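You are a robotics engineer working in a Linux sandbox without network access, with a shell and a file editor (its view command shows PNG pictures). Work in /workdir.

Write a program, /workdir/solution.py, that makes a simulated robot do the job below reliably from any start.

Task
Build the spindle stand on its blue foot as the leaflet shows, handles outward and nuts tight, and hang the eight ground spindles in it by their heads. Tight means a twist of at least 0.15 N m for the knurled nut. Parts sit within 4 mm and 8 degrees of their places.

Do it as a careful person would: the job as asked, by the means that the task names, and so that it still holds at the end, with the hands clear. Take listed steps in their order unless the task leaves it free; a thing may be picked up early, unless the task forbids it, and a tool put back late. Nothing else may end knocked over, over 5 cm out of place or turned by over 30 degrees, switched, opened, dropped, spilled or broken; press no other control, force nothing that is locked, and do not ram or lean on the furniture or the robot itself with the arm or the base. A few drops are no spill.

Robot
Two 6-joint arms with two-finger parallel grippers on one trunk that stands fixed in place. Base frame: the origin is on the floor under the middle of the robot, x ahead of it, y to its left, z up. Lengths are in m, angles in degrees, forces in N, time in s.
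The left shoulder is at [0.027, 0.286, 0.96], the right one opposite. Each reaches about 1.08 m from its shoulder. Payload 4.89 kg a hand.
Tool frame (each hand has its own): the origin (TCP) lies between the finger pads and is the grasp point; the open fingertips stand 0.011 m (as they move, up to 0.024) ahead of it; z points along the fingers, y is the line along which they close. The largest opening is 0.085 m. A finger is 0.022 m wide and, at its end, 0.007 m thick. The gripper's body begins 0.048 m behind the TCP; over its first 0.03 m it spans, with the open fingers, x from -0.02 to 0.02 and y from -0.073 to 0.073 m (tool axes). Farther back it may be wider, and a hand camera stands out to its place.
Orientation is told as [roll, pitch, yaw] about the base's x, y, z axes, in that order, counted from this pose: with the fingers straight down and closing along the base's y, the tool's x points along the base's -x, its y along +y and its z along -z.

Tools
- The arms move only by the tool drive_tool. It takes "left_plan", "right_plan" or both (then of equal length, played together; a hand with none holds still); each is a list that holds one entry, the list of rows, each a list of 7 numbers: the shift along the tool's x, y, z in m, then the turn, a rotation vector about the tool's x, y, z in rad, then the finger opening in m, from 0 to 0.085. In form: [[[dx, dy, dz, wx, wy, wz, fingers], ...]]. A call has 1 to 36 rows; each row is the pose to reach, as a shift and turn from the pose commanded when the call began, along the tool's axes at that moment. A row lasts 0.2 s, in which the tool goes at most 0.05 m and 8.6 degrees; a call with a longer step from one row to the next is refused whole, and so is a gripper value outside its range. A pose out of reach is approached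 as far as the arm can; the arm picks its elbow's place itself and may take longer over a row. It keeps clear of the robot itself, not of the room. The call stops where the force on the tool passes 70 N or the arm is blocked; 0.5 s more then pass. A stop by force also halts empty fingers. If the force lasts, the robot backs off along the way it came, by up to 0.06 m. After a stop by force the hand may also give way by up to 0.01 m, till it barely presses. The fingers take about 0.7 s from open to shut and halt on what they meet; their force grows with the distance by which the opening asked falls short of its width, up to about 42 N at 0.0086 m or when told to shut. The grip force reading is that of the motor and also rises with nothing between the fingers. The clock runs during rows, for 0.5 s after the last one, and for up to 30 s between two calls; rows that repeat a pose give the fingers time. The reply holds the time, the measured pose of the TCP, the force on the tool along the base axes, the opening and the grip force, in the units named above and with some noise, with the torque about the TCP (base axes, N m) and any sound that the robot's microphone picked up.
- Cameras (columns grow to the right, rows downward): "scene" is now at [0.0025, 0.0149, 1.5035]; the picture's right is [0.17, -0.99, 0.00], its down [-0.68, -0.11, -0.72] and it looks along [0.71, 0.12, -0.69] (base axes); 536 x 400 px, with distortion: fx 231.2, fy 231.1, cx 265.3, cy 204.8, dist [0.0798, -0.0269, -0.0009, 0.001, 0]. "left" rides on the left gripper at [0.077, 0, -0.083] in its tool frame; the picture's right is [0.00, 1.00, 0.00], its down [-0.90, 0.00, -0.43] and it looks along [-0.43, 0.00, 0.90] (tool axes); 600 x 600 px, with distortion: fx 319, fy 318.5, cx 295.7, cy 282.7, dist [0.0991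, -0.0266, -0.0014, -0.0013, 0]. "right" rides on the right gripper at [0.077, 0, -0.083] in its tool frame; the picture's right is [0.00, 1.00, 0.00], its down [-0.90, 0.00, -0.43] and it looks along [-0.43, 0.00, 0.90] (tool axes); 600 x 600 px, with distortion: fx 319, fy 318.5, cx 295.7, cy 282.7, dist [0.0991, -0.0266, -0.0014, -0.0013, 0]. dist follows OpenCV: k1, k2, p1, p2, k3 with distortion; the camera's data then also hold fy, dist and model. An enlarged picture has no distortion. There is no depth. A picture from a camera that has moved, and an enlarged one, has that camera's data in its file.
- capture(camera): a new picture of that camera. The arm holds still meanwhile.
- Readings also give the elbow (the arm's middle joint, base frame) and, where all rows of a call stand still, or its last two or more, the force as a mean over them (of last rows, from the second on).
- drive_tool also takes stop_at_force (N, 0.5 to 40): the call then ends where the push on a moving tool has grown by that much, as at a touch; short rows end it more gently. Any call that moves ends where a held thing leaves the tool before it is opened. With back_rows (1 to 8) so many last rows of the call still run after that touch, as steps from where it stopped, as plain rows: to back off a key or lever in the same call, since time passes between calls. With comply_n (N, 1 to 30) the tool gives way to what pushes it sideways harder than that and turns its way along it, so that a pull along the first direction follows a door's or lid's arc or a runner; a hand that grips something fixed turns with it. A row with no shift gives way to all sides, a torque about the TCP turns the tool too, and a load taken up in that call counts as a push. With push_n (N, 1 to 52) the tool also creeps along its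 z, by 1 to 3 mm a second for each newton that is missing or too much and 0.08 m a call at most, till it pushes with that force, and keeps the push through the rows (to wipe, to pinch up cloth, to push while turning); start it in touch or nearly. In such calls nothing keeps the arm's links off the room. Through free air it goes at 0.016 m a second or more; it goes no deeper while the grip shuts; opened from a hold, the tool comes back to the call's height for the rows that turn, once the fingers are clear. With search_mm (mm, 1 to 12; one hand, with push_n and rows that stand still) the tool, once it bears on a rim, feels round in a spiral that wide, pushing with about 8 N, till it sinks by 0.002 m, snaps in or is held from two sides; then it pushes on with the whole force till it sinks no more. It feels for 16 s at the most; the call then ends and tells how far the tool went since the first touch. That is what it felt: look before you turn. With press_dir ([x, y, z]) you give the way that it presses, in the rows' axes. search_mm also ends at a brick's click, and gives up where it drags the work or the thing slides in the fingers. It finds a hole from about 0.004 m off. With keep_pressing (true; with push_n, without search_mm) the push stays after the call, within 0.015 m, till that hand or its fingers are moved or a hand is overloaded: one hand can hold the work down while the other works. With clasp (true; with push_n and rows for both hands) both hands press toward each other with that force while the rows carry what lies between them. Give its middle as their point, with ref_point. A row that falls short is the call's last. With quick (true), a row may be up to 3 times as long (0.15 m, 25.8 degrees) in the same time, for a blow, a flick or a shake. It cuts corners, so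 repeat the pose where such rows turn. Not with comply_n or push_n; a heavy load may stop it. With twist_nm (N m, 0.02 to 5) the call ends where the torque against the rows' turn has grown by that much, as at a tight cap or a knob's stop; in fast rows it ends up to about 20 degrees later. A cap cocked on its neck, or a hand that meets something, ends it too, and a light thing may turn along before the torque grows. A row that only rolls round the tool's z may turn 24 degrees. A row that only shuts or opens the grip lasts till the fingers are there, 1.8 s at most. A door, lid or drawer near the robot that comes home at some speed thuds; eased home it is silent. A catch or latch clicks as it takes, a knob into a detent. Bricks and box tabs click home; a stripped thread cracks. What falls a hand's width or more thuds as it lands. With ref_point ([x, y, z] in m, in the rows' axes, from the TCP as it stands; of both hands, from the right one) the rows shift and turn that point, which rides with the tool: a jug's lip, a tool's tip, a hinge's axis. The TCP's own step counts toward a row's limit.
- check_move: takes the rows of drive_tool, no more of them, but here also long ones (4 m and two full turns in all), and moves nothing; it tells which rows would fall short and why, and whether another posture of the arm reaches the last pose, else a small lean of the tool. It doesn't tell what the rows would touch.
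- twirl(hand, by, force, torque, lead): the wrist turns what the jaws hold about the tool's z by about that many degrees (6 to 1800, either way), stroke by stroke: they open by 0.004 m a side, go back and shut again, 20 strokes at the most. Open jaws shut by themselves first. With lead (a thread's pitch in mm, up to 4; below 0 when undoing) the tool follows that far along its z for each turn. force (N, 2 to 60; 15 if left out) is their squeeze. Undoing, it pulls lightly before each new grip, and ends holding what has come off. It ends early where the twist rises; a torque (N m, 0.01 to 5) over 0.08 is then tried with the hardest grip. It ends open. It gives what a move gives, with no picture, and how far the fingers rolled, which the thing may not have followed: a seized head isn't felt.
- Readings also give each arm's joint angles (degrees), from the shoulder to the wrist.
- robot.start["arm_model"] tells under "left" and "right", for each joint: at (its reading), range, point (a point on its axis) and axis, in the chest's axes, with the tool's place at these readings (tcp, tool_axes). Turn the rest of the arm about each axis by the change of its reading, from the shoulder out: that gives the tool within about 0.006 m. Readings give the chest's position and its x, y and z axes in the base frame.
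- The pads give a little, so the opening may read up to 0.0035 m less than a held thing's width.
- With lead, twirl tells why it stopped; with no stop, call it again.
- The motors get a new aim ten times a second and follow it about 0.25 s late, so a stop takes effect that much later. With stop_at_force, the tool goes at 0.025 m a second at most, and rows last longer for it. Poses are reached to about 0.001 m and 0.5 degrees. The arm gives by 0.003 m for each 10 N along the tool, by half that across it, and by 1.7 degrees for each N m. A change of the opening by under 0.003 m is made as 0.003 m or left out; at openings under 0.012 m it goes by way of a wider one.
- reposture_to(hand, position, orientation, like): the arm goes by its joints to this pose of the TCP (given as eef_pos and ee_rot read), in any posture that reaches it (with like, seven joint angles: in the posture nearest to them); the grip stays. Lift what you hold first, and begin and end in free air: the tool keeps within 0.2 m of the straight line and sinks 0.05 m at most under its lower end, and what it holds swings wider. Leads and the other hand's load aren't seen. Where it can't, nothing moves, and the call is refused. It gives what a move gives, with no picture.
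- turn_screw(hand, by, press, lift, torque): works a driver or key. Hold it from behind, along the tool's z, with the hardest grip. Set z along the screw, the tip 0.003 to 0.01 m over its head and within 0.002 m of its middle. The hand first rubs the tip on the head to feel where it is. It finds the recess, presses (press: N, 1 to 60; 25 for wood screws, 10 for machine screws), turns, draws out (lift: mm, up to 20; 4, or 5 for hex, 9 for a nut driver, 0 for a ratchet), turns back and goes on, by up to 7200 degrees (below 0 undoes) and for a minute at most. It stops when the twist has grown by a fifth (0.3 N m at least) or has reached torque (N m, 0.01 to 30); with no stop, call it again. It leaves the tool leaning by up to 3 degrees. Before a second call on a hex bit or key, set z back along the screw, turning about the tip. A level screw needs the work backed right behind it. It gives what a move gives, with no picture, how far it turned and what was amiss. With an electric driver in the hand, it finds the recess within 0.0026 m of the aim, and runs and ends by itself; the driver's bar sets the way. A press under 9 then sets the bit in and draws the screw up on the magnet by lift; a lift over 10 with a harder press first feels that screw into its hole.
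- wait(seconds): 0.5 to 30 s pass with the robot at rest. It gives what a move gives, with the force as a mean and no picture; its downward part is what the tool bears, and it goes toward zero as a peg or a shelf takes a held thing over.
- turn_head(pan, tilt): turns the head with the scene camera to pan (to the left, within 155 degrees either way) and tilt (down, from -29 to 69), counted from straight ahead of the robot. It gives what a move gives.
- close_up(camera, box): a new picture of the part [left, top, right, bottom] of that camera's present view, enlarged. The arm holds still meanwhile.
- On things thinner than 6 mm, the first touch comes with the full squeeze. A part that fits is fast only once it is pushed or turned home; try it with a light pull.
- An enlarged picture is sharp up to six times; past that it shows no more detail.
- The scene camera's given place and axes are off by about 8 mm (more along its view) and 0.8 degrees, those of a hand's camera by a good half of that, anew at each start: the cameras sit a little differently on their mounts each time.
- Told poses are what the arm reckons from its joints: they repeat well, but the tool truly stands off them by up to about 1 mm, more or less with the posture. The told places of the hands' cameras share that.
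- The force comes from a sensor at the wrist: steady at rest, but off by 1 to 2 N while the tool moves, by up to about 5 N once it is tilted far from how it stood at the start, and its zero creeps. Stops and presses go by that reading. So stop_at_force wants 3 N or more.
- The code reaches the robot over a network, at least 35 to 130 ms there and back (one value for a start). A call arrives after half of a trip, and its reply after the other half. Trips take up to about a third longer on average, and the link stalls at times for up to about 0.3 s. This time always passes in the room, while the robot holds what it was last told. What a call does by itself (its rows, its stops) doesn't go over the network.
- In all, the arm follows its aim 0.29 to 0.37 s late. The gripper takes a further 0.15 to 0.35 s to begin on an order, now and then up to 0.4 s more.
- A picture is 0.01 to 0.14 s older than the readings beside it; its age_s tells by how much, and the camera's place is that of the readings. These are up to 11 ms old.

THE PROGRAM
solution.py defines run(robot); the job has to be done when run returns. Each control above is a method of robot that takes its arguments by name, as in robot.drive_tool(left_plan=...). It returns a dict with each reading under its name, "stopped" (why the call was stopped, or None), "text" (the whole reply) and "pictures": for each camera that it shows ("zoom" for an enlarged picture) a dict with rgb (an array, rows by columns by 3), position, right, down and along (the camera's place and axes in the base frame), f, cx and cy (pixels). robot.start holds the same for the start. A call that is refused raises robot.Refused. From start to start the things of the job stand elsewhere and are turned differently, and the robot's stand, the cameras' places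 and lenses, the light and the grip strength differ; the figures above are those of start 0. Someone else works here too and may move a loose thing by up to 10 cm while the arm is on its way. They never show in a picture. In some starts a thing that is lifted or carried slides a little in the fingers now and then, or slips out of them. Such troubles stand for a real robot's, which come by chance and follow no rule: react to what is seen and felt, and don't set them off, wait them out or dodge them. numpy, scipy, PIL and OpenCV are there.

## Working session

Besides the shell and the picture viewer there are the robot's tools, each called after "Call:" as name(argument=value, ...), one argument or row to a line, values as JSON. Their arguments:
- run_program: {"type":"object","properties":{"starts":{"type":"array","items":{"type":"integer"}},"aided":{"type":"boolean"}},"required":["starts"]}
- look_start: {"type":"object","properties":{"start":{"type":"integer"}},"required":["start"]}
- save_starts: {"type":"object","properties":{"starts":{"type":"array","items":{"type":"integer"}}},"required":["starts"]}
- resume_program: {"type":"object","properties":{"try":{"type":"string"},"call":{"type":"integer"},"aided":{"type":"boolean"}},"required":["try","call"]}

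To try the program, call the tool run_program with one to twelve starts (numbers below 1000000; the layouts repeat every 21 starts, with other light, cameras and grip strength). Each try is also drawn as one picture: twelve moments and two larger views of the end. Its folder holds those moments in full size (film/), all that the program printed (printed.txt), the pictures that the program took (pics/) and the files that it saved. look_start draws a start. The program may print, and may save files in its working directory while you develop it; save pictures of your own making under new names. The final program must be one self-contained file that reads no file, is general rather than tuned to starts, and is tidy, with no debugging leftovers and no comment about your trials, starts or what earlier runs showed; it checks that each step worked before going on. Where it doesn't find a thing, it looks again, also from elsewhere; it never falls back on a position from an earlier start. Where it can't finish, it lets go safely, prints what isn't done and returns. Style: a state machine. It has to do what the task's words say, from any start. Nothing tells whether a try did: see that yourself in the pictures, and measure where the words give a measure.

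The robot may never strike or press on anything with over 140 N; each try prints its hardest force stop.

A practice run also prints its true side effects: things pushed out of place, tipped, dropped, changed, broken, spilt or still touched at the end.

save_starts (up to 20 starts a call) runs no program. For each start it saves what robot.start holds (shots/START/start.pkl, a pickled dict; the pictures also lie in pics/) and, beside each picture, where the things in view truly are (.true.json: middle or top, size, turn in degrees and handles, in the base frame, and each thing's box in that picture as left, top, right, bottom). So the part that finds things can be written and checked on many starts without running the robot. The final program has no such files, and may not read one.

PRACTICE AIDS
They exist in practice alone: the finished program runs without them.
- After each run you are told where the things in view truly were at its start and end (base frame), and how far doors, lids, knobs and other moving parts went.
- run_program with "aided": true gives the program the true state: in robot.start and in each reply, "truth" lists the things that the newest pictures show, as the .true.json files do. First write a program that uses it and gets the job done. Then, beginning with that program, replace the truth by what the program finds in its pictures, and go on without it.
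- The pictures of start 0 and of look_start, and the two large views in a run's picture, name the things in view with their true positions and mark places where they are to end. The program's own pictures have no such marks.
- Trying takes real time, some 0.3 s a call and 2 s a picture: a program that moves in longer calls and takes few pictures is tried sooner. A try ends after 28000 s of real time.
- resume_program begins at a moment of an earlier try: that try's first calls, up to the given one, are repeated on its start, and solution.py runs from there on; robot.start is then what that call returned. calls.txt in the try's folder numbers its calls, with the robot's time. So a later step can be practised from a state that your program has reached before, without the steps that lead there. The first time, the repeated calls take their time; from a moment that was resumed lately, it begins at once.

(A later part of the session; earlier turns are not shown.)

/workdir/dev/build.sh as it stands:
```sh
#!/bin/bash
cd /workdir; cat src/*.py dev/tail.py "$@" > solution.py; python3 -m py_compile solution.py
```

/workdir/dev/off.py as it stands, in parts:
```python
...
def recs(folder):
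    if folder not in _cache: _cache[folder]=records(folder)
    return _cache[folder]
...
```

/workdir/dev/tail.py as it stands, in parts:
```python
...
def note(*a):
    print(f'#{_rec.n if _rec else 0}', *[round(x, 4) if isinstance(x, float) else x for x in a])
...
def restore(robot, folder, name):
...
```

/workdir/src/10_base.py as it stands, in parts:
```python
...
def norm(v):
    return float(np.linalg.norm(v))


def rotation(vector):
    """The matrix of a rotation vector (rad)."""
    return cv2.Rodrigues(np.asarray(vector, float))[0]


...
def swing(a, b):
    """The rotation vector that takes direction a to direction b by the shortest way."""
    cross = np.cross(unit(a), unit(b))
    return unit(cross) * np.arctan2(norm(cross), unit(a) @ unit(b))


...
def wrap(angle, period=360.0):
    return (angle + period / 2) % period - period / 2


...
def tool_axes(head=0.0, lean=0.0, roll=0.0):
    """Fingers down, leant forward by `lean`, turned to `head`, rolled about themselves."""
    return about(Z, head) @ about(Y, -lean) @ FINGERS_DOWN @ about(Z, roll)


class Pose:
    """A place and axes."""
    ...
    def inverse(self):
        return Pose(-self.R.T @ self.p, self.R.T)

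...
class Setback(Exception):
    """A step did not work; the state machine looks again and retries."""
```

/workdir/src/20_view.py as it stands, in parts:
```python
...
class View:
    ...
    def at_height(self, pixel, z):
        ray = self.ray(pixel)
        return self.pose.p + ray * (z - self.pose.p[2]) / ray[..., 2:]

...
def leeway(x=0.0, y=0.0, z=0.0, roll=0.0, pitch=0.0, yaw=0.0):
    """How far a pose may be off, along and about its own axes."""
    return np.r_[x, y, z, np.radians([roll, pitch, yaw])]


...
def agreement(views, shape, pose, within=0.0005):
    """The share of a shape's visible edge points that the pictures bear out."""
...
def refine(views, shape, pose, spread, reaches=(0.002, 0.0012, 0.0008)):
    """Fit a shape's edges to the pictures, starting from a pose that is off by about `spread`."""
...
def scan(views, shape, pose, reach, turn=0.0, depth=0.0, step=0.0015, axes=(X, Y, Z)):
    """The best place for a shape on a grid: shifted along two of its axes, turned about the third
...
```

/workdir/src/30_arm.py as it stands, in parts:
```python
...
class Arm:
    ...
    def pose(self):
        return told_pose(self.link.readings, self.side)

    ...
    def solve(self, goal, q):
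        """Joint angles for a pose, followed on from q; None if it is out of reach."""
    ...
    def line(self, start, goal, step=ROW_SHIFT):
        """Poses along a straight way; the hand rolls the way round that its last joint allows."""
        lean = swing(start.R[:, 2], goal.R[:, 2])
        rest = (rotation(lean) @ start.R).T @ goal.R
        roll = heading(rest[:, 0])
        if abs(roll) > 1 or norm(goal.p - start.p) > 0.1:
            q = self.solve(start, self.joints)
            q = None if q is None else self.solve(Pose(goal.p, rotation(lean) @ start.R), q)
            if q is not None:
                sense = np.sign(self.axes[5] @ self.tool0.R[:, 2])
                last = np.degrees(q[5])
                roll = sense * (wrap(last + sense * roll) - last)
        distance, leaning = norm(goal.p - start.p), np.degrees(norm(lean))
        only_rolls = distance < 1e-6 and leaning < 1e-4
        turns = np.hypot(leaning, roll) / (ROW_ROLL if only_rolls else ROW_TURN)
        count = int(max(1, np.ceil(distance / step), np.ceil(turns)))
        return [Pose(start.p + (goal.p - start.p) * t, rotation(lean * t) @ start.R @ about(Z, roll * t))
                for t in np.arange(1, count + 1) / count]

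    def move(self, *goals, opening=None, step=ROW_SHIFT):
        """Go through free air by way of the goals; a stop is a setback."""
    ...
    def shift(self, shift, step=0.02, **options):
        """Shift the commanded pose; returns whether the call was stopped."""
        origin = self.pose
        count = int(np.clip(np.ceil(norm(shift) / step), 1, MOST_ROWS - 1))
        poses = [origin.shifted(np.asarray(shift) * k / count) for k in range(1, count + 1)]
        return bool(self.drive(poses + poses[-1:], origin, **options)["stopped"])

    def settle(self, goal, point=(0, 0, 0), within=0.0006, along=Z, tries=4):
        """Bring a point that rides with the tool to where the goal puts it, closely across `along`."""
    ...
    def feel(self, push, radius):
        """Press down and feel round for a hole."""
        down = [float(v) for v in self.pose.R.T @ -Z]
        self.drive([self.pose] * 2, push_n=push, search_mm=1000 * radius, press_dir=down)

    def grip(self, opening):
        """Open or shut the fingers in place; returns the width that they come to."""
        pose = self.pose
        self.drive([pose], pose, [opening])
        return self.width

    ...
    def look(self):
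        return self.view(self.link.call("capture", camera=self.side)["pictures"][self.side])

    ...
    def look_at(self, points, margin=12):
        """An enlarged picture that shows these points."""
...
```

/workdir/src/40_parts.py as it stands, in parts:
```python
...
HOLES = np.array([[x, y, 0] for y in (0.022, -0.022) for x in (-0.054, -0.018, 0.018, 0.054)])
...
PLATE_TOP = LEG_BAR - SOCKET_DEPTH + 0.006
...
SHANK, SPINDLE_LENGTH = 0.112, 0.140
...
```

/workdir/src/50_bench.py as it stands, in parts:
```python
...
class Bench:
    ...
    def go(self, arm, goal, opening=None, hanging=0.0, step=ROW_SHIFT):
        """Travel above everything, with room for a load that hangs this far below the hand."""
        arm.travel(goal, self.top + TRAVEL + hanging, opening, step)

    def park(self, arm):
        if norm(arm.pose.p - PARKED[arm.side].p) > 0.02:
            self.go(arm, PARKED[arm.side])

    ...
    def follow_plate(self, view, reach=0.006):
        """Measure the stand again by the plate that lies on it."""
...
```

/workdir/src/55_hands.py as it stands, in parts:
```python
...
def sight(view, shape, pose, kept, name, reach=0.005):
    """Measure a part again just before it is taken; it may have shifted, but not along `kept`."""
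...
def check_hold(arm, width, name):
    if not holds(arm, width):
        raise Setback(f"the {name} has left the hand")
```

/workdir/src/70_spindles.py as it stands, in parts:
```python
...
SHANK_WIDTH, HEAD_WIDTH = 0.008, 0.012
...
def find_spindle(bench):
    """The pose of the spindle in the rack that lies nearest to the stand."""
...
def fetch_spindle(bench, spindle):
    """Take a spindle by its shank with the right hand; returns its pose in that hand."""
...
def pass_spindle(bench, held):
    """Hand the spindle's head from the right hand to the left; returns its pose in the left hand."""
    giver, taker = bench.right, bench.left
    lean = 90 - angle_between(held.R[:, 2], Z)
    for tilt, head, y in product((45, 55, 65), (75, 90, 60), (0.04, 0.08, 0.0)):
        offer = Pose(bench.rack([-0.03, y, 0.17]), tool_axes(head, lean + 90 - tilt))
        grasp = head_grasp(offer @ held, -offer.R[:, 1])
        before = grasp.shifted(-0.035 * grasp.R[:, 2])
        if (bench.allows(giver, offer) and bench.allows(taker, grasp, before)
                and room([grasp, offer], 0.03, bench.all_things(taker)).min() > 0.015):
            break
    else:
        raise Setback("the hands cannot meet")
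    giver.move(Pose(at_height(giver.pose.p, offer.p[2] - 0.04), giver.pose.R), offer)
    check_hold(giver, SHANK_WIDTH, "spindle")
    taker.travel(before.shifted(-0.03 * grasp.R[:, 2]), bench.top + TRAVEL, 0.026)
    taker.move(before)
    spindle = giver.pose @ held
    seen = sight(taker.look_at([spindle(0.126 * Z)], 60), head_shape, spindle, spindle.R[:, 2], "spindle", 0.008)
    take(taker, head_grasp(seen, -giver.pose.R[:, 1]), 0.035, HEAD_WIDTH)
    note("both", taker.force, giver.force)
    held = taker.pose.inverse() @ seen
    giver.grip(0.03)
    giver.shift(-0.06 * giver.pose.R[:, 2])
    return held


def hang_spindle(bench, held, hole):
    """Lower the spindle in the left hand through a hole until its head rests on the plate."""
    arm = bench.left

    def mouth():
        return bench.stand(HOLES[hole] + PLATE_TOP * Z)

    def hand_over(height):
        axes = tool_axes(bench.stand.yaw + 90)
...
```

```bash
cd /workdir && cat src/68_nuts.py dev/off.py dev/t.py; ls runs runs/016*
```

```text
# ---------------------------------------------------------------- step 5: the nuts

# A nut's frame lies in the middle of its knurl, z pointing away from the collar.
KNURL_RADIUS, KNURL_HALF, COLLAR_RADIUS, COLLAR_END = 0.011, 0.0055, 0.0078, 0.0105
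NUT_RIMS = np.array([(KNURL_HALF, 0.0103), (KNURL_HALF - 0.0006, KNURL_RADIUS), (0.0006 - KNURL_HALF, KNURL_RADIUS),
                     (0.0005 - COLLAR_END, COLLAR_RADIUS), (-COLLAR_END, 0.0073)])
NUT_WIDTH, NUT_OPENING = 2 * KNURL_RADIUS, 0.03
TIGHT = 0.3


def nut_shape(eye):
    """The rims of a nut that show from the eye, and the sides of its knurl."""
    def arc(z, radius, count, least):
        rim = circle(z * Z, radius, count)
        return rim[rim.across @ unit(level(eye)) > least]

    parts = [rod_outline(eye, KNURL_RADIUS, -KNURL_HALF, KNURL_HALF, 3)]
    steep = abs(unit(eye)[2])
    if steep < 0.2:
        parts += [arc(KNURL_HALF, 0.0106, 32, 0), arc(-KNURL_HALF, 0.0106, 32, 0), arc(-COLLAR_END, 0.0075, 24, 0.3)]
    elif eye[2] > 0:
        parts += [arc(KNURL_HALF, 0.0106, 32, -2), arc(KNURL_HALF, 0.0037, 24, -2), arc(-0.005, KNURL_RADIUS, 32, 0.2)]
    else:
        parts += [arc(-COLLAR_END, 0.0075, 24, -2), arc(-COLLAR_END, 0.0037, 24, -2),
                  arc(-KNURL_HALF, 0.0106, 32, -0.6), arc(0.005, KNURL_RADIUS, 32, 0.2)]
    return joined(parts)


def nut_reach(axes, normals):
    """How far a nut stands out from its middle along each normal, for each direction of its axis."""
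    along = (axes @ normals.T)[..., None]
    return (along * NUT_RIMS[:, 0] + np.sqrt(np.maximum(1 - along ** 2, 0)) * NUT_RIMS[:, 1]).max(-1)


def brass_outline(view, near, radius):
    """The normals of planes through the camera that touch the brass thing near a place, or None."""
    scale, middle = view.pixels_per_metre(near), view.project(near)
    rows, columns = np.indices(view.clear.shape)
    away = np.hypot(columns - middle[0], rows - middle[1])
    mask = is_brass(view.smooth(0.0002 * scale)) & (away < radius * scale) & (view.clear > 0)
    size = max(int(0.0012 * scale), 2)
    mask = cv2.morphologyEx(mask.astype(np.uint8), cv2.MORPH_OPEN, np.ones((size | 1,) * 2, np.uint8))
    labels = cv2.connectedComponents(mask)[1]
    counts = np.bincount(labels[(away < 0.012 * scale) & (labels > 0)], minlength=1)
    if counts.max() < (0.008 * scale) ** 2:
        return None
    hull = cv2.convexHull(np.argwhere(labels == counts.argmax())[:, ::-1].astype(np.float32))[:, 0]
    rays, sight = unit(view.ray(hull)), unit(near - view.pose.p)
    flat = rays / (rays @ sight)[:, None] - sight
    first = unit(np.cross(sight, view.pose.R[:, 0]))
    outward = np.array([about(sight, angle) @ first for angle in range(0, 360, 12)])
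    return unit(outward - (flat @ outward.T).max(0)[:, None] * sight)


def nut_guesses(views, near):
    """Some unlike poses of a nut whose outline fits the brass in the pictures, the best first."""
    count = 2000
    height = 1 - (2 * np.arange(count) + 1) / count
    turn = np.arange(count) * np.pi * (3 - np.sqrt(5))
    axes = np.c_[np.sqrt(1 - height ** 2)[:, None] * np.c_[np.cos(turn), np.sin(turn)], height]
    for radius in (0.024, 0.016):
        outlines = [(view, brass_outline(view, near, radius)) for view in views]
        outlines = [(view, normals) for view, normals in outlines if normals is not None]
        if len(outlines) < 2:
            return []
        normals = np.vstack([normals for _, normals in outlines])
        aims = np.concatenate([normals @ view.pose.p for view, normals in outlines]) - nut_reach(axes, normals)
        weights = np.ones_like(aims)
        for _ in range(6):
            middles = np.linalg.solve(np.einsum("kn,ni,nj->kij", weights, normals, normals),
                                      ((weights * aims) @ normals)[..., None])[..., 0]
            misses = middles @ normals.T - aims
            weights = 1 / (1 + (misses / 0.0004) ** 2)
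        misfits = np.minimum(np.abs(misses), 0.001).mean(1)
        near = middles[misfits.argmin()]
    guesses = []
    for _ in range(6):
        best = misfits.argmin()
        guesses.append((Pose(middles[best], rotation(swing(Z, axes[best]))), misfits[best]))
        misfits[axes @ axes[best] > 0.88] = np.inf
    return guesses


def face_marks(view, nut):
    """The share of the nut's face that is not plain in a picture, as it should be."""
    eye = nut.inverse()(view.pose.p)
    if abs(unit(eye)[2]) < 0.35:
        return 0.0
    z, radii = (KNURL_HALF, np.arange(0.0048, 0.0097, 0.0004)) if eye[2] > 0 else (-COLLAR_END, (0.0048, 0.0055, 0.0062))
    pixels = view.project(nut(np.array([circle(z * Z, radius, 24).points for radius in radii])))
    brightness = np.log(sample(view.smooth(1), pixels).mean(-1) + 8)
    return float((np.ptp(brightness, axis=0) > 0.2).mean())


def fit_nut(views, near):
    """The pose of the nut near a place, and how well the pictures bear it out."""
    best = (None, 0.0)
    for guess, misfit in nut_guesses(views, near):
        nut = refine(views, nut_shape, guess, leeway(0.001, 0.001, 0.001, 6, 6), (0.0012, 0.0007))
        marks = np.mean([face_marks(view, nut) for view in views])
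        score = agreement(views, nut_shape, nut, 0.0004) - 500 * misfit - 0.3 * marks
        note("    nut guess", guess.R[:, 2], round(misfit * 1e3, 2), "->", nut.R[:, 2], round(marks, 2), round(score, 2))
        if score > best[1]:
            best = (nut, score)
    return best


def brass_spots(bench, view, centre, half):
    """The places on the bench at which a picture shows a nut-sized patch of brass."""
    plan = Plan(at_height(centre, bench.top + 0.018), half, 0.002)
    brass = (plan.votes([bench.without_stand(view)], is_brass) > 0).astype(np.float32)
    brass[bench.rack.inverse()(plan.points)[..., 0] > 0.22] = 0
    filled, spots = cv2.GaussianBlur(brass, (0, 0), 3), []
    while filled.max() > 0.4 and len(spots) < 8:
        spots.append(plan.points.reshape(-1, 3)[filled.argmax()])
        filled[np.linalg.norm(plan.points - spots[-1], axis=-1) < 0.019] = 0
    return spots


def survey_nuts(bench):
    """Look for the loose nuts: on and round the rack, then farther off."""
    missing = len(CORNERS) - len(bench.nuts_on)
    bench.loose_nuts = []
    for arm, target in ((bench.right, bench.rack([-0.06, 0, 0])), (bench.right, bench.rack([0.05, -0.15, 0])),
                        (bench.left, bench.stand([0, -0.08, -FOOT_HEIGHT]))):
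        for view in bench.views(bench.call_up(arm), target, 0.33):
            if arm is bench.right:
                bench.follow_rack(view)
            for spot in brass_spots(bench, view, target, 0.3):
                if all(norm(level(spot - nut.p)) > 0.018 for nut in bench.loose_nuts):
                    bench.loose_nuts.append(Pose(spot))
            note("nuts", [nut.p for nut in bench.loose_nuts])
            if len(bench.loose_nuts) >= missing:
                return
        if bench.loose_nuts:
            return
    raise Setback("no nut was found")


def measure_nut(bench, arm, near):
    """The pose of the nut near a place, from enlarged pictures taken from three sides."""
    views = []
    for lean, turn in ((30, 45), (0, 0), (30, -45), (15, 90), (15, -90)):
        if bench.vantage(arm, near, 0.17, lean, turn) is None:
            continue
        bench.visit(arm, near, 0.17, lean=lean, turn=turn)
        views.append(bench.without_stand(arm.look_at([near], 50)))
        nut, score = fit_nut(views, near) if len(views) > 2 else (None, 0.0)
        if score > 0.5:
            note("nut", nut.p, nut.R[:, 2], nut.tilt, score)
            return nut
    raise Setback("the nut could not be made out")


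def among_nuts(bench, arm):
    return bench.all_things(arm) + [(nut, (0.011, 0.011, 0.011)) for nut in bench.loose_nuts]


def standing_flat(bench, arm, nut):
    """The nut's pose on the left arm's reckoning if it stands upright on a level place, else None."""
    height = nut.p[2] - COLLAR_END - arm.top
    support = min((0.0, BOARD_HEIGHT, BOARD_HEIGHT + BLOCK_HEIGHT), key=lambda level: abs(level - height))
    if nut.tilt < 8 and abs(support - height) < 0.003:
        return Pose(at_height(nut.p, bench.top + support + COLLAR_END))
    return None


def screwing_grasp(bench, nut):
    """The left hand's grasp from straight above on an upright nut, or None if there is no room or reach."""
    arm, place = bench.left, nut.p + (fingertip_lead(NUT_WIDTH) - KNURL_HALF + 0.0005) * Z
    turns = np.arange(-90, 91, 15)
    grasps = [Pose(place, tool_axes(arm.bearing(place) + turn)) for turn in turns]
    gaps = room(grasps, NUT_OPENING, among_nuts(bench, arm))
    best = (np.minimum(gaps, 0.005) - 1e-5 * np.abs(turns)).argmax()
    return grasps[best] if gaps[best] > 0.002 and bench.allows(arm, grasps[best], grasps[best].shifted(0.06 * Z)) else None


def nut_grasps(bench, arm, nut):
    """The grasps on a nut for which there is room, each as a pose, the width gripped and a cost."""
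    axis = nut.R[:, 2]
    first = unit(np.cross(axis, Z)) if 5 < nut.tilt < 175 else unit(np.cross(axis, X))
    ways = [(about(axis, spin) @ first, nut.p, NUT_WIDTH) for spin in range(0, 360, 15)]
    ways += [(side * axis, nut([0, 0, (KNURL_HALF - COLLAR_END) / 2]), KNURL_HALF + COLLAR_END) for side in (-1, 1)]
    grasps, things = [], among_nuts(bench, arm)
    for across, middle, width in ways:
        poses, costs = [], []
        for lean, bite, aside in product(range(-40, 41, 10), (0.001, 0.0035, 0.006), (0, -0.004, 0.004)):
            ahead = about(across, lean) @ unit(across[2] * across - Z)
            if abs(across[2]) < 0.6 and ahead[2] < -0.7 and (bite > 0.003 or abs(ahead @ axis) > 0.7):
                axes = np.column_stack([np.cross(across, ahead), across, ahead])
                poses.append(Pose(middle + axes @ [aside, 0, bite - fingertip_lead(width)], axes))
                costs.append((1 + ahead[2]) + 40 * (0.006 - bite) + 20 * abs(aside))
        if poses:
            gaps = room(poses, width + NUT_OPENING - NUT_WIDTH, things)
            grasps += [(pose, width, cost + cramp(gap)) for pose, cost, gap in zip(poses, costs, gaps) if gap > 0.0008]
    return grasps


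def cramp(gap):
    return (max(0.004 - gap, 0) / 0.003) ** 2


def landing_cost(before, after):
    """How bad it is to let a nut go at a tilt, given the tilt at which it lay; None where it may fall any way."""
    if after < 26:
        return (after / 22) ** 2
    if 80 < after < 108:
        return (3 if before > 115 else 8) + ((after - 92) / 14) ** 2
    return 12 if after > 160 else None


def set_down_pose(bench, arm, held, width, lean):
    """Where the hand, at a lean, can set its nut down on the rack for the left hand to take; or None."""
    axis = tool_axes(0, lean, 180) @ held.R[:, 2]
    low = nut_reach(axis[None], -Z[None])[0, 0]
    rack, things = Pose(at_height(bench.rack.p, arm.top + BOARD_HEIGHT), bench.rack.R), among_nuts(bench, arm)
    spots = [rack([x, y, 0]) for y in (0.06, 0.112, 0.0, -0.06) for x in (-0.046, -0.078)]
    if axis[2] > 0.8:
        spots += [rack([0, y, BLOCK_HEIGHT]) for y in (0.06, 0.0, -0.06)]
    choices = []
    for spot in spots:
        upright = Pose(at_height(spot, spot[2] - arm.top + bench.top + COLLAR_END))
        if any(norm(level(spot - nut.p)) < 0.036 for nut in bench.loose_nuts):
            continue
        if axis[2] > 0.8 and screwing_grasp(bench, upright) is None:
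            continue
        axes = [tool_axes(rack.yaw + head, lean, 180) for head in range(0, 360, 15)]
        poses = [Pose(spot + (low + 0.001) * Z - R @ held.p, R) for R in axes]
        gaps = room(poses, width + NUT_OPENING - NUT_WIDTH, things)
        choices += [(cramp(gap) + 0.01 * len(choices) / 24, pose) for gap, pose in zip(gaps, poses) if gap > 0.001]
    for _, pose in sorted(choices, key=lambda choice: choice[0]):
        if bench.allows(arm, pose, pose.shifted(0.05 * Z)):
            return pose
    return None


def plan_turning(bench, arm, nut):
    """The grasp and the setting down that bring a nut nearest to standing upright."""
    plans = []
    for grasp, width, cost in nut_grasps(bench, arm, nut):
        held = grasp.inverse() @ nut
        for lean in range(-40, 81, 5):
            landing = landing_cost(nut.tilt, angle_between(tool_axes(0, lean, 180) @ held.R[:, 2], Z))
            if landing is not None:
                plans.append((cost + landing + (lean / 70) ** 2, grasp, width, held, lean))
    reached, placed = {}, {}
    for cost, grasp, width, held, lean in sorted(plans, key=lambda plan: plan[0]):
        if id(grasp) not in reached:
            reached[id(grasp)] = bench.allows(arm, grasp, grasp.shifted(-0.03 * grasp.R[:, 2]), grasp.shifted(0.05 * Z))
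        kind = (lean, *np.round(np.r_[held.p * 1000, held.R[:, 2] * 10]))
        if reached[id(grasp)] and kind not in placed and len(placed) < 150:
            placed[kind] = set_down_pose(bench, arm, held, width, lean)
            if placed[kind] is not None:
                note("plan", round(cost, 2), "pick", grasp.R[:, 2], width, held.p * 1e3, "place lean", lean, placed[kind].R[:, 2], bench.rack.inverse()((placed[kind] @ held).p), (placed[kind] @ held).tilt, len(placed))
                return grasp, width, placed[kind]
    raise Setback("there is no way to take hold of the nut")


def turn_nut(bench, arm, nut):
    """Take a nut and set it down nearer to upright, within the left hand's reach; returns where."""
    grasp, width, place = plan_turning(bench, arm, nut)
    opening = width + NUT_OPENING - NUT_WIDTH
    bench.go(arm, grasp.shifted(-0.03 * grasp.R[:, 2]), opening)
    seen = sight(arm.look_at([nut.p], 50), nut_shape, nut, unit(nut.p - arm.pose(CAMERA)), "nut")
    take(arm, grasp.shifted(seen.p - nut.p), 0.03, width, slack=0.003)
    held = arm.pose.inverse() @ seen
    arm.shift(0.04 * Z, step=0.01)
    bench.go(arm, place.shifted(0.03 * Z), hanging=-0.1)
    check_hold(arm, width, "nut")
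    arm.settle(place.shifted(0.005 * Z), held.p, within=0.001)
    arm.shift(-0.009 * Z, step=0.002, stop_at_force=4)
    note("set down", (arm.pose.p - place.p) * 1e3, arm.force)
    spot = (arm.pose @ held).p
    arm.grip(opening + 0.002)
    arm.shift(0.035 * unit(Z - arm.pose.R[:, 2]), step=0.01)
    return spot


def fetch_nut(bench, nut):
    """Take an upright nut from above with the left hand; returns its pose in the hand."""
    arm, grasp = bench.left, screwing_grasp(bench, nut)
    before = grasp.shifted(0.03 * Z)
    near = at_height(before.p + 0.05 * unit(level(arm.base - before.p)), bench.top + TRAVEL)
    bench.go(arm, Pose(near, grasp.R), NUT_OPENING)
    arm.move(before)
    seen = sight(arm.look_at([nut.p], 50), nut_shape, nut, Z, "nut")
    take(arm, grasp.shifted(seen.p - nut.p), 0.03, NUT_WIDTH)
    held = arm.pose.inverse() @ Pose(seen.p, arm.pose.R @ FINGERS_DOWN)
    arm.move(before, Pose(near, grasp.R), step=0.02)
    return held


def screw_nut(bench, held, corner):
    """Set the nut in the hand on a stud and twirl it down until it is tight."""
    arm = bench.left

    def seat():
        return bench.stand(CORNERS[corner] + (HANDLE_TOP + COLLAR_END) * Z)

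    def hand_over(height):
        return Pose(seat() + height * Z, about(Z, arm.bearing(seat()))) @ held.inverse()

    stud = STUD_TIP - HANDLE_TOP
    bench.go(arm, hand_over(stud + 0.015))
    for _ in range(4):
        check_hold(arm, NUT_WIDTH, "nut")
        bench.follow_plate(arm.look())
        nut = arm.pose @ held
        nut, share = follow([arm.look_at([nut.p], 50)], nut_shape, nut, 0, 0, leeway(0.001, 0.0005))
        note("nut in hand", (nut.p - (arm.pose @ held).p) * 1e3, share)
        held = arm.pose.inverse() @ nut
        arm.settle(hand_over(stud + 0.002), held.p, within=0.0003)
        arm.shift(-(stud + 0.002) * Z, step=0.003, stop_at_force=5)
        note("on stud", ((arm.pose @ held).p - seat()) * 1e3, arm.force)
        if ((arm.pose @ held).p - seat())[2] < stud - 0.005:
            break
        arm.move(hand_over(stud + 0.015), step=0.01)
    else:
        raise Setback("the nut would not go over the stud")
    rolled = 0.0
    for _ in range(8):
        reply = bench.link.call("twirl", hand="left", by=1800, force=15, torque=TIGHT, lead=1)
        rolled += reply["fingers rolled"]
        if reply["stopped"]:
            break
    arm.opening = arm.width
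    note("twirled", rolled, reply["stopped"], ((arm.pose @ held).p - seat()) * 1e3)
    nut, share = follow([arm.look_at([seat()], 50)], nut_shape, Pose(seat()), 0, 0, leeway(0.0003, 0.0003, 0.003))
    note("nut seated", (nut.p - seat()) * 1e3, share)
    arm.shift(0.04 * Z)
    if not reply["stopped"] or share < 0.5 or nut.p[2] - seat()[2] > 0.0025:
        raise Setback("the nut is not tight")
"""offline helpers: exec the sources, load recorded views"""
import glob,sys,time
exec(''.join(open(f).read() for f in sorted(glob.glob('/workdir/src/*.py')))+open('/workdir/dev/tail.py').read())
_cache={}
def recs(folder):
    if folder not in _cache: _cache[folder]=records(folder)
    return _cache[folder]
def view(folder,n,mount=np.zeros(6),side=None):
    acc={}
    for k,name,kw,r in recs(folder):
        acc.update(r)
        if k==n and r.get('pictures'):
            side=side or kw.get('camera'); r=with_pics(folder,acc)
            pic=r['pictures'].get('zoom') or r['pictures'][side]
            if side=='scene': v=View(pic)
            else:
                tool=Pose(r[side+'_eef_pos'],Rotation.from_euler('xyz',r[side+'_ee_rot'],degrees=True).as_matrix()@FINGERS_DOWN)
                v=View(pic,mount,1.0,tool,r[side+'_width'])
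            v.reply=r; return v
def oldview(f,mount=np.zeros(6),side='left'):
    pic,r,_=pickle.load(open(f'/workdir/runs/{f}.pkl','rb'))
    tool=Pose(r[side+'_eef_pos'],Rotation.from_euler('xyz',r[side+'_ee_rot'],degrees=True).as_matrix()@FINGERS_DOWN)
    return View(pic,mount,1.0,tool,r[side+'_width'])
def draw(v,items=(),k=1,mask=False,gain=1.3,label=None):
    im=np.clip(v.image*gain,0,255).astype(np.uint8)
    if mask: im[cv2.morphologyEx(v.clear,cv2.MORPH_GRADIENT,np.ones((2,2),np.uint8))>0]=(0,255,255)
    im=cv2.resize(im,None,fx=k,fy=k,interpolation=cv2.INTER_CUBIC)
    for j,it in enumerate(items):
        P=seen_from(v,it[0],it[1]).placed(it[1]).points if isinstance(it,tuple) else np.reshape(it,(-1,3))
        for u in np.clip(v.project(P),-1e3,1e4): cv2.circle(im,(int(round(((u[0]+.5)*k-.5)*16)),int(round(((u[1]+.5)*k-.5)*16))),16,[(255,0,0),(0,255,0),(255,0,255)][j%3],-1,cv2.LINE_AA,4)
    im=np.ascontiguousarray(im[::-1,::-1])
    if label: cv2.putText(im,str(label),(4,16),0,0.5,(255,255,255),1)
    return im
def show(ims,nc=3,S=None):
    S=S or max(max(i.shape[:2]) for i in ims); a=[]
    for im in ims:
        if im.ndim==2: im=np.dstack([im]*3)
        im=np.clip(im,0,255).astype(np.uint8); k=S/max(im.shape[:2])
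        if k!=1: im=cv2.resize(im,None,fx=k,fy=k,interpolation=cv2.INTER_AREA if k<1 else cv2.INTER_CUBIC)
        c=np.zeros((S,S,3),np.uint8); c[:im.shape[0],:im.shape[1]]=im[:S,:S]; a.append(c)
    while len(a)%nc: a.append(np.zeros((S,S,3),np.uint8))
    cv2.imwrite('/workdir/pics/m.png',np.vstack([np.hstack(a[i:i+nc]) for i in range(0,len(a),nc)])[:,:,::-1])
M0=np.r_[np.array([-2.8112,3.3612,-6.7835])/1000,np.radians([0.3903,0.1759,0.4389])]
def crop(v,items,point,half=30,k=6,gain=1.5):
    im=draw(v,items,k=k,gain=gain); u=v.project(point); x,y=(im.shape[1]-u[0]*k,im.shape[0]-u[1]*k)
    return im[max(0,int(y-half*k)):int(y+half*k),max(0,int(x-half*k)):int(x+half*k)]
exec(open('/workdir/dev/off.py').read())
n,d,arms=pickle.load(open(f'/workdir/runs/010_start1/state_foot.pkl','rb')); M=arms[0][0]; MR=arms[1][0]
f='016_start1'; ims=[]
for k in (397,405,413,421,429):
    v=view(f,k,M); T=v.tool
    g=Pose(T([0,0,fingertip_lead(0.012)+0.12]),T.R@FINGERS_DOWN)
    h=scan([v],head_face,g,0.008,step=0.0005); h=refine([v],head_face,h,leeway(0.001,0.001,0.002),(0.0008,0.0005,0.0003))
    t=scan([v],tip_shape,h,0.009,step=0.0006); t2=refine([v],tip_shape,t,leeway(0.001,0.001),(0.0008,0.0005))
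    print(k,'head',T.inverse()(h(0.14*Z))*1e3,agreement([v],head_face,h,0.0002),'tip',T.inverse()(t.p)*1e3,T.inverse()(t2.p)*1e3,agreement([v],tip_shape,t2,0.0004))
    ims.append(draw(v,[(head_face,h),(tip_shape,t2)]))
v=view(f,386,M); T=v.tool
g=Pose(T([0,0,fingertip_lead(0.012)+0.12+0.035]),T.R@FINGERS_DOWN)
h=scan([v],head_shape,g,0.008,step=0.0005); h=refine([v],head_shape,h,leeway(0.001,0.001,0.002),(0.0008,0.0005,0.0003))
print('head',T.inverse()(h(0.14*Z))*1e3,T.inverse()(g(0.14*Z))*1e3,agreement([v],head_shape,h,0.0002)); ims.append(draw(v,[(head_shape,h)]))
show(ims,3,600)
runs:
002_start1
003_start0
004_start0
005_start0
006_start0
007_start0
008_start1
009_start1
010_start1
011_start1
012_start1
013_start1
014_start1
015_start1
016_start1

runs/016_start1:
calls.txt
film
film.png
i0000_left.png
i0000_right.png
i0000_scene.png
i0376_right.png
i0378_right.png
i0386_zoom.png
i0396_left.png
i0397_zoom.png
i0404_left.png
i0405_zoom.png
i0412_left.png
i0413_zoom.png
i0420_left.png
i0421_zoom.png
i0428_left.png
i0429_zoom.png
pics
printed.txt
rec.pkl
solution.py
```

```bash
cd /workdir && python3 - <<'EOF'
import re
p='src/70_spindles.py'; s=open(p).read()
old=s[s.index("def hang_spindle"):]
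new='''def find_head(view, spindle, reach):
    """A spindle's pose, shifted to where a picture shows its head's face; and how well it does."""
    spindle = scan([view], head_face, spindle, reach, step=0.0005)
    spindle = refine([view], head_face, spindle, leeway(0.001, 0.001, 0.002), (0.0008, 0.0005, 0.0003))
    return spindle, agreement([view], head_face, spindle, 0.0002)


def spindle_in_hand(arm, held):
    """Measure the spindle that hangs from the hand, by its head's face and by its tip."""
    guess = arm.pose @ held
    view = arm.look_at([guess.p, guess(SPINDLE_LENGTH * Z)], 30)
    head, share = find_head(view, guess, 0.008)
    if share < 0.5:
        raise Setback("the spindle does not sit in the fingers as it should")
    tip = scan([view], tip_shape, head, 0.004, step=0.0005)
    tip = refine([view], tip_shape, tip, leeway(0.001, 0.001), (0.0008, 0.0005))
    note("spindle in hand", arm.pose.inverse()(head(0.14 * Z)) * 1e3, share, "tip", arm.pose.inverse()(head.p) * 1e3, arm.pose.inverse()(tip.p) * 1e3, agreement([view], tip_shape, tip, 0.0004))
    lean = swing(head.R[:, 2], head(SPINDLE_LENGTH * Z) - tip.p)
    return arm.pose.inverse() @ Pose(tip.p, rotation(lean) @ head.R)


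def hang_spindle(bench, held, hole):
    """Lower the spindle in the left hand through a hole until its head rests on the plate."""
    arm = bench.left

    def mouth():
        return bench.stand(HOLES[hole] + PLATE_TOP * Z)

    def hand_over(height):
        axes = tool_axes(bench.stand.yaw + 90)
        axes = rotation(swing(axes @ held.R[:, 2], Z)) @ axes
        return Pose(mouth() + height * Z - axes @ held.p, axes)

    def depth():
        return (mouth() - (arm.pose @ held).p)[2]

    high = hand_over(0.048)
    arm.move(Pose(at_height(arm.pose.p, high.p[2]), high.R), high)
    for _ in range(4):
        check_hold(arm, HEAD_WIDTH, "spindle")
        bench.follow_plate(arm.look())
        held = spindle_in_hand(arm, held)
        arm.settle(hand_over(0.004), held.p, within=0.0003)
        touched = arm.shift(-0.013 * Z, step=0.003, stop_at_force=4)
        note("down", touched, ((arm.pose @ held).p - mouth()) * 1e3, arm.force)
        if depth() < 0.005:
            arm.feel(5, 0.003)
            note("felt", ((arm.pose @ held).p - mouth()) * 1e3, arm.force)
        if depth() > 0.004:
            break
        arm.move(hand_over(0.048), step=0.02)
    else:
        raise Setback("the spindle would not enter its hole")
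    arm.shift(-(SHANK + 0.003 - depth()) * Z, step=0.005, stop_at_force=6)
    note("hung", ((arm.pose @ held).p - mouth()) * 1e3, arm.force)
    arm.grip(0.021)
    arm.shift(0.05 * Z)
    place = Pose(mouth() - SHANK * Z)
    seen, share = find_head(arm.look_at([place(0.126 * Z)], 50), place, 0.002)
    note("spindle seated", (seen.p - place.p) * 1e3, share)
    if share < 0.5 or norm(seen.p - place.p) > 0.003:
        raise Setback("the spindle does not hang by its head")
'''
s=s.replace(old,new)
s=s.replace('''    seen = sight(taker.look_at([spindle(0.126 * Z)], 60), head_shape, spindle, spindle.R[:, 2], "spindle", 0.008)
''','''    seen, share = find_head(taker.look_at([spindle(0.126 * Z)], 60), spindle, 0.008)
    note("offered", spindle.inverse()(seen.p) * 1e3, share)
    if share < 0.5:
        raise Setback("the spindle's head is not where it should be")
''')
open(p,'w').write(s)
EOF
cat > dev/e5.py <<'EOF'
def run(robot):
    b=restore(robot,'015_start1','nuts'); L,R=b.left,b.right
    L.top=0.7395; R.top=0.7384; b.rack=Pose([0.7159,-0.1809,b.rack.p[2]],b.rack.R)
    for h in range(8):
        b.go(L,Pose(b.stand([-0.02,-0.05,0.3]),tool_axes()))
        s=find_spindle(b); held=fetch_spindle(b,s); held=pass_spindle(b,held); hang_spindle(b,held,h); b.spindles_in.append(h)
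    b.park(L); b.park(R)
EOF
dev/build.sh dev/e5.py; cat runs/016_start1/printed.txt | head -40
```

```text
#376 rack by block [-1.5727  0.7841  0.    ] 0.0648 0.6771
#376 spindles [0.72 0.81 0.78 0.65 0.72 0.67 0.65 0.5 ]
#378 spindle close [-0.2335 -0.3024  0.    ] 0.8333
#386 spindle close [ 6.4784 -0.7188  0.7602] 0.6667
#391 both [1.7 0.3 1.1] [-2.8  1.2  0.3]
#396 stand by plate [-0.4574  0.2022  0.    ] -0.1714 0.9167
#397 spindle in hand [ 1.2695 -0.2597 -0.3039] 0.5386 0.7963
#402 down True [-0.0782 -0.4043  0.4925] [ 0.8 -0.6  0.3]
#404 stand by plate [-0.3771  0.1071  0.    ] -0.0662 0.8917
#405 spindle in hand [ 2.5795  0.1149 -0.8057] 0.5525 0.8929
#410 down True [ 0.6011 -0.0107 -0.3355] [ 1.  -1.1  0.7]
#412 stand by plate [ 0.3901 -0.0856  0.    ] -0.0487 0.8833
#413 spindle in hand [-1.9432 -0.1764 -0.9519] 1.6683 0.9091
#418 down True [-0.1198  0.3368 -1.5499] [ 0.8 -0.8  0.2]
#420 stand by plate [-0.0542 -0.2689  0.    ] -0.0052 0.8333
#421 spindle in hand [ 0.3516 -0.3553 -1.1211] 0.3258 0.9123
#426 down True [ 0.386   0.3458 -2.4672] [ 0.7 -0.8  0.4]
#428 stand by plate [-0.0781  0.3389  0.    ] 0.0194 0.9167
#429 spindle in hand [ 1.7813  0.5899 -1.1292] 0.8141 0.875
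#434 down True [ 0.29   -0.5528 -3.8216] [ 0.8 -0.5  0. ]
Traceback (most recent call last):
  File "solution.py", line 2042, in run
    s=find_spindle(b); held=fetch_spindle(b,s); held=pass_spindle(b,held); hang_spindle(b,held,h); b.spindles_in.append(h)
                                                                           ~~~~~~~~~~~~^^^^^^^^^^
  File "solution.py", line 1958, in hang_spindle
    raise Setback("the spindle would not enter its hole")
<run_path>.Setback: the spindle would not enter its hole
```

Call:
resume_program(
  try="015_start1",
  call=373,
  aided=true,
)

```text
start 1: the program crashed; ended at 1454 s after 25 calls; force stops 0; side effects: done spindle is still touched; picture: runs/017_start1/film.png
truly, at the start (base frame, m): stand foot middle [0.782, 0.113, 0.757], turned 154.0 degrees; hole plate middle [0.846, 0.438, 0.775], turned -86.0 degrees; lifting handle middle [0.637, 0.563, 0.754], turned -140.0 degrees; lifting handle middle [0.714, 0.402, 0.754], turned -82.0 degrees; stand leg middle [0.715, -0.09, 0.83], turned -90.0 degrees; stand leg middle [0.715, -0.15, 0.83], turned -90.0 degrees; stand leg middle [0.715, -0.21, 0.83], turned -90.0 degrees; stand leg middle [0.715, -0.27, 0.83], turned -90.0 degrees; ground spindle middle [0.835, -0.068, 0.772], turned -90.0 degrees; ground spindle middle [0.835, -0.1, 0.772], turned -90.0 degrees; ground spindle middle [0.835, -0.132, 0.772], turned -90.0 degrees; ground spindle middle [0.835, -0.164, 0.772], turned -90.0 degrees; ground spindle middle [0.835, -0.196, 0.772], turned -90.0 degrees; ground spindle middle [0.835, -0.228, 0.772], turned -90.0 degrees; ground spindle middle [0.835, -0.26, 0.772], turned -90.0 degrees; ground spindle middle [0.835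, -0.292, 0.772], turned -90.0 degrees
truly, at the end (base frame, m): stand foot middle [0.699, 0.126, 0.757], turned 90.0 degrees; hole plate middle [0.699, 0.127, 0.877], turned -90.0 degrees; lifting handle middle [0.7, 0.237, 0.884], turned 90.0 degrees; lifting handle middle [0.699, 0.016, 0.884], turned -90.0 degrees; stand leg middle [0.75, 0.221, 0.824], turned -92.0 degrees; stand leg middle [0.749, 0.031, 0.824], turned -92.0 degrees; stand leg middle [0.65, 0.221, 0.824], turned -91.0 degrees; stand leg middle [0.649, 0.031, 0.824], turned -92.0 degrees; ground spindle middle [0.703, 0.042, 0.996], turned -27.0 degrees; ground spindle middle [0.835, -0.099, 0.772], turned -90.0 degrees; ground spindle middle [0.835, -0.131, 0.772], turned -90.0 degrees; ground spindle middle [0.835, -0.163, 0.772], turned -90.0 degrees; ground spindle middle [0.835, -0.195, 0.772], turned -90.0 degrees; ground spindle middle [0.835, -0.227, 0.772], turned -90.0 degrees; ground spindle middle [0.835, -0.259, 0.772], turned -90.0 degrees; ground spindle middle [0.835, -0.291, 0.772], turned -90.0 degrees
#376 rack by block [-1.009   2.0546  0.    ] 0.0537 0.6458
#376 spindles [0.83 0.85 0.8  0.76 0.67 0.67 0.54 0.56]
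#378 spindle close [ 1.0589 -0.3213  0.    ] 0.7963
#387 offered [-0.9769 -2.115  -1.3392] 1.0
#392 both [2.  0.6 1.2] [-2.9  1.8  0.1]
   [397 drive_tool] left hand out of reach, approached as far as the arm can: row 3 (row 3: joint 6 at its end (1 is at the shoulder); short by 0.003 m and 9.0 degrees)
   [398 drive_tool] left hand out of reach, approached as far as the arm can: row 1 (row 1: joint 6 at its end (1 is at the shoulder); short by 0.006 m and 8.0 degrees)
Traceback (most recent call last):
  File "solution.py", line 2071, in run
    s=find_spindle(b); held=fetch_spindle(b,s); held=pass_spindle(b,held); hang_spindle(b,held,h); b.spindles_in.append(h)
                                                                           ~~~~~~~~~~~~^^^^^^^^^^
  File "solution.py", line 1971, in hang_spindle
    arm.move(Pose(at_height(arm.pose.p, high.p[2]), high.R), high)
    ~~~~~~~~^^^^^^^^^^^^^^^^^^^^^^^^^^^^^^^^^^^^^^^^^^^^^^^^^^^^^^
  File "solution.py", line 629, in move
    raise Setback(f"the {self.side} arm fell short of its goal")
<run_path>.Setback: the left arm fell short of its goal
```

```bash
cd /workdir && cat > dev/t.py <<'EOF'
exec(open('/workdir/dev/off.py').read())
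for f,rng in (('017_start1',range(380,400)),('016_start1',range(380,397))):
  for k,name,kw,r in recs(f):
    if k in rng and 'left_eef_pos' in r:
        pl=kw.get('left_plan'); print(k,name,r['left_eef_pos'],r['left_ee_rot'],r['left_joint angles'],len(pl[0]) if pl else None, np.round(pl[0][-1],3) if pl else '')
EOF
python3 dev/t.py
```

```text
380 drive_tool [0.6517, 0.1461, 1.0734] [-0.1, -0.2, -0.3] [12.9, 20.3, 0.0, 76.1, 96.6, 89.9, 12.6] None 
381 drive_tool [0.6517, 0.146, 1.0734] [-0.1, -0.2, -0.3] [12.9, 20.3, 0.0, 76.1, 96.6, 89.9, 12.6] None 
382 drive_tool [0.6517, 0.1461, 1.0734] [-0.1, -0.2, -0.3] [12.9, 20.3, 0.0, 76.1, 96.6, 89.9, 12.6] None 
383 drive_tool [0.6517, 0.1461, 1.0734] [-0.1, -0.2, -0.3] [12.9, 20.3, 0.0, 76.1, 96.6, 89.9, 12.6] None 
384 drive_tool [0.6828, -0.0082, 1.0168] [40.1, -10.3, -168.6] [11.9, 29.0, 0.0, 83.4, 122.1, 49.8, -149.3] 22 [-0.031 -0.154  0.056  0.139 -1.015  2.704  0.026]
385 drive_tool [0.6854, -0.0225, 1.0115] [45.0, -0.4, -179.9] [12.1, 30.4, 0.0, 84.2, 126.1, 46.2, -163.0] 4 [ 0.001  0.008  0.013 -0.065 -0.009  0.261  0.026]
386 drive_tool [0.685, -0.0432, 0.9918] [44.8, -0.1, 180.0] [13.9, 32.8, 0.0, 84.0, 130.1, 46.8, -160.8] 3 [-0.     0.001  0.029  0.     0.001  0.006  0.026]
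388 drive_tool [0.689, -0.0448, 0.9907] [45.3, 0.0, 179.5] [13.8, 33.5, 0.0, 83.2, 129.8, 46.2, -161.4] 3 [ 0.003 -0.     0.002 -0.009 -0.004  0.006  0.026]
389 drive_tool [0.6878, -0.044, 0.9897] [45.3, 0.0, 179.5] [13.7, 33.4, 0.0, 83.6, 130.0, 46.2, -161.5] 2 [-0.001 -0.     0.     0.     0.     0.     0.026]
390 drive_tool [0.6882, -0.0449, 0.9908] [45.3, 0.0, 179.5] [13.8, 33.4, 0.0, 83.4, 129.9, 46.2, -161.4] 2 [ 0.     0.001 -0.     0.     0.     0.     0.026]
391 drive_tool [0.6879, -0.0689, 0.9662] [45.3, 0.0, 179.5] [15.7, 36.5, 0.0, 82.7, 134.0, 46.7, -158.8] 3 [-0.    -0.001  0.035  0.     0.     0.     0.026]
392 drive_tool [0.688, -0.0689, 0.9662] [45.3, 0.0, 179.5] [15.7, 36.5, 0.0, 82.7, 134.1, 46.7, -158.8] 1 [0. 0. 0. 0. 0. 0. 0.]
393 drive_tool [0.688, -0.0689, 0.966] [45.3, 0.0, 179.5] [15.8, 36.5, 0.0, 82.7, 134.0, 46.7, -158.8] None 
394 drive_tool [0.688, -0.0692, 0.9658] [45.3, 0.0, 179.5] [15.8, 36.5, 0.0, 82.6, 134.0, 46.7, -158.8] None 
395 drive_tool [0.6881, -0.069, 1.0581] [-5.2, -2.3, -22.7] [26.7, 40.8, 0.0, 47.3, 90.8, 85.0, 4.0] 21 [ 0.     0.066 -0.065  0.183  0.939 -2.606  0.   ]
396 drive_tool [0.7015, 0.0279, 1.0715] [0.0, 0.1, 140.7] [21.1, 35.6, 0.0, 53.2, 88.9, 89.9, 161.8] 21 [ 0.024  0.094 -0.023 -0.072 -0.123 -2.849  0.   ]
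397 drive_tool [0.7039, 0.0408, 1.0713] [0.1, 0.1, 155.3] [20.1, 34.8, 0.0, 54.6, 89.5, 89.9, 175.4] 21 [-0.06  -0.098  0.     0.     0.    -2.868  0.   ]
398 drive_tool [0.7045, 0.0424, 1.0708] [0.5, 0.3, 155.3] [19.9, 34.6, 0.0, 55.0, 89.9, 89.5, 175.1] 9 [ 0.028  0.026  0.    -0.     0.    -0.956  0.   ]
380 drive_tool [0.6517, 0.1462, 1.0734] [-0.1, -0.2, -0.3] [12.9, 20.3, 0.0, 76.1, 96.6, 89.9, 12.6] None 
381 drive_tool [0.6518, 0.1462, 1.0733] [-0.1, -0.2, -0.3] [12.9, 20.3, 0.0, 76.1, 96.6, 89.9, 12.6] None 
382 drive_tool [0.6518, 0.146, 1.0735] [-0.2, -0.2, -0.3] [12.9, 20.3, 0.0, 76.1, 96.6, 89.9, 12.6] None 
383 drive_tool [0.6821, -0.0079, 1.0158] [39.8, -9.8, -168.2] [12.1, 28.8, 0.0, 84.0, 123.3, 50.4, -148.8] 22 [-0.03  -0.155  0.057  0.132 -1.013  2.703  0.026]
384 drive_tool [0.6849, -0.0227, 1.0111] [44.7, 0.0, -179.6] [12.2, 30.3, 0.0, 84.7, 127.1, 46.6, -162.6] 2 [ 0.001  0.008  0.013 -0.065 -0.009  0.261  0.026]
385 drive_tool [0.6837, -0.0442, 0.99] [44.9, -0.1, 179.9] [13.9, 32.8, 0.0, 84.3, 130.5, 46.7, -160.8] 1 [-0.001  0.001  0.03  -0.005 -0.003  0.005  0.026]
387 drive_tool [0.6917, -0.0438, 0.9927] [44.9, -0.1, -179.6] [13.8, 33.4, 0.0, 83.0, 130.1, 46.7, -160.4] 1 [ 0.007  0.002 -0.001 -0.002  0.007 -0.001  0.026]
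388 drive_tool [0.6916, -0.0438, 0.9925] [45.0, 0.0, -179.6] [13.8, 33.4, 0.0, 83.1, 130.2, 46.7, -160.3] 1 [-0.001 -0.     0.     0.     0.     0.     0.026]
389 drive_tool [0.6905, -0.0441, 0.9926] [45.0, 0.0, -179.6] [13.8, 33.3, 0.0, 83.2, 130.3, 46.8, -160.3] 1 [-0.     0.    -0.     0.     0.     0.     0.026]
390 drive_tool [0.6911, -0.0698, 0.9668] [45.0, 0.0, -179.6] [15.9, 36.7, 0.0, 82.3, 134.6, 47.3, -157.6] 2 [ 0.    -0.     0.036  0.     0.     0.     0.026]
391 drive_tool [0.6913, -0.0699, 0.9668] [45.0, 0.0, -179.6] [15.9, 36.7, 0.0, 82.2, 134.5, 47.3, -157.6] 1 [0. 0. 0. 0. 0. 0. 0.]
392 drive_tool [0.6913, -0.07, 0.9667] [44.9, 0.0, -179.6] [15.9, 36.7, 0.0, 82.2, 134.5, 47.4, -157.6] None 
393 drive_tool [0.6913, -0.0701, 0.9667] [44.9, 0.0, -179.6] [15.9, 36.7, 0.0, 82.2, 134.5, 47.4, -157.6] None 
394 drive_tool [0.691, -0.0696, 1.0585] [-3.8, -1.2, -15.2] [27.1, 42.0, 0.0, 44.9, 88.9, 86.6, 12.0] 22 [ 0.     0.065 -0.066  0.139  1.014 -2.7    0.   ]
395 drive_tool [0.7232, 0.1805, 1.0341] [-0.2, -0.3, -0.2] [8.8, 28.6, 0.0, 69.9, 98.8, 89.8, 8.6] 10 [ 0.035  0.251  0.008 -0.065  0.009 -0.261  0.   ]
```

```bash
cd /workdir && python3 - <<'EOF'
p='src/30_arm.py'; s=open(p).read()
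s=s.replace('''            q = self.solve(start, self.joints)
            q = None if q is None else self.solve(Pose(goal.p, rotation(lean) @ start.R), q)
            if q is not None:
''','''            q = self.solve(start, self.joints)
            if q is not None:
                q = self.solve(Pose(goal.p, rotation(lean) @ start.R), np.r_[q[:5], wrap(q[5], 2 * np.pi)])
            if q is not None:
''')
open(p,'w').write(s)
p='src/70_spindles.py'; s=open(p).read()
s=s.replace("-offer.R[:, 1]","offer.R[:, 1]").replace("-giver.pose.R[:, 1]","giver.pose.R[:, 1]")
open(p,'w').write(s)
EOF
dev/build.sh dev/e5.py
```

```text
(no output)
```

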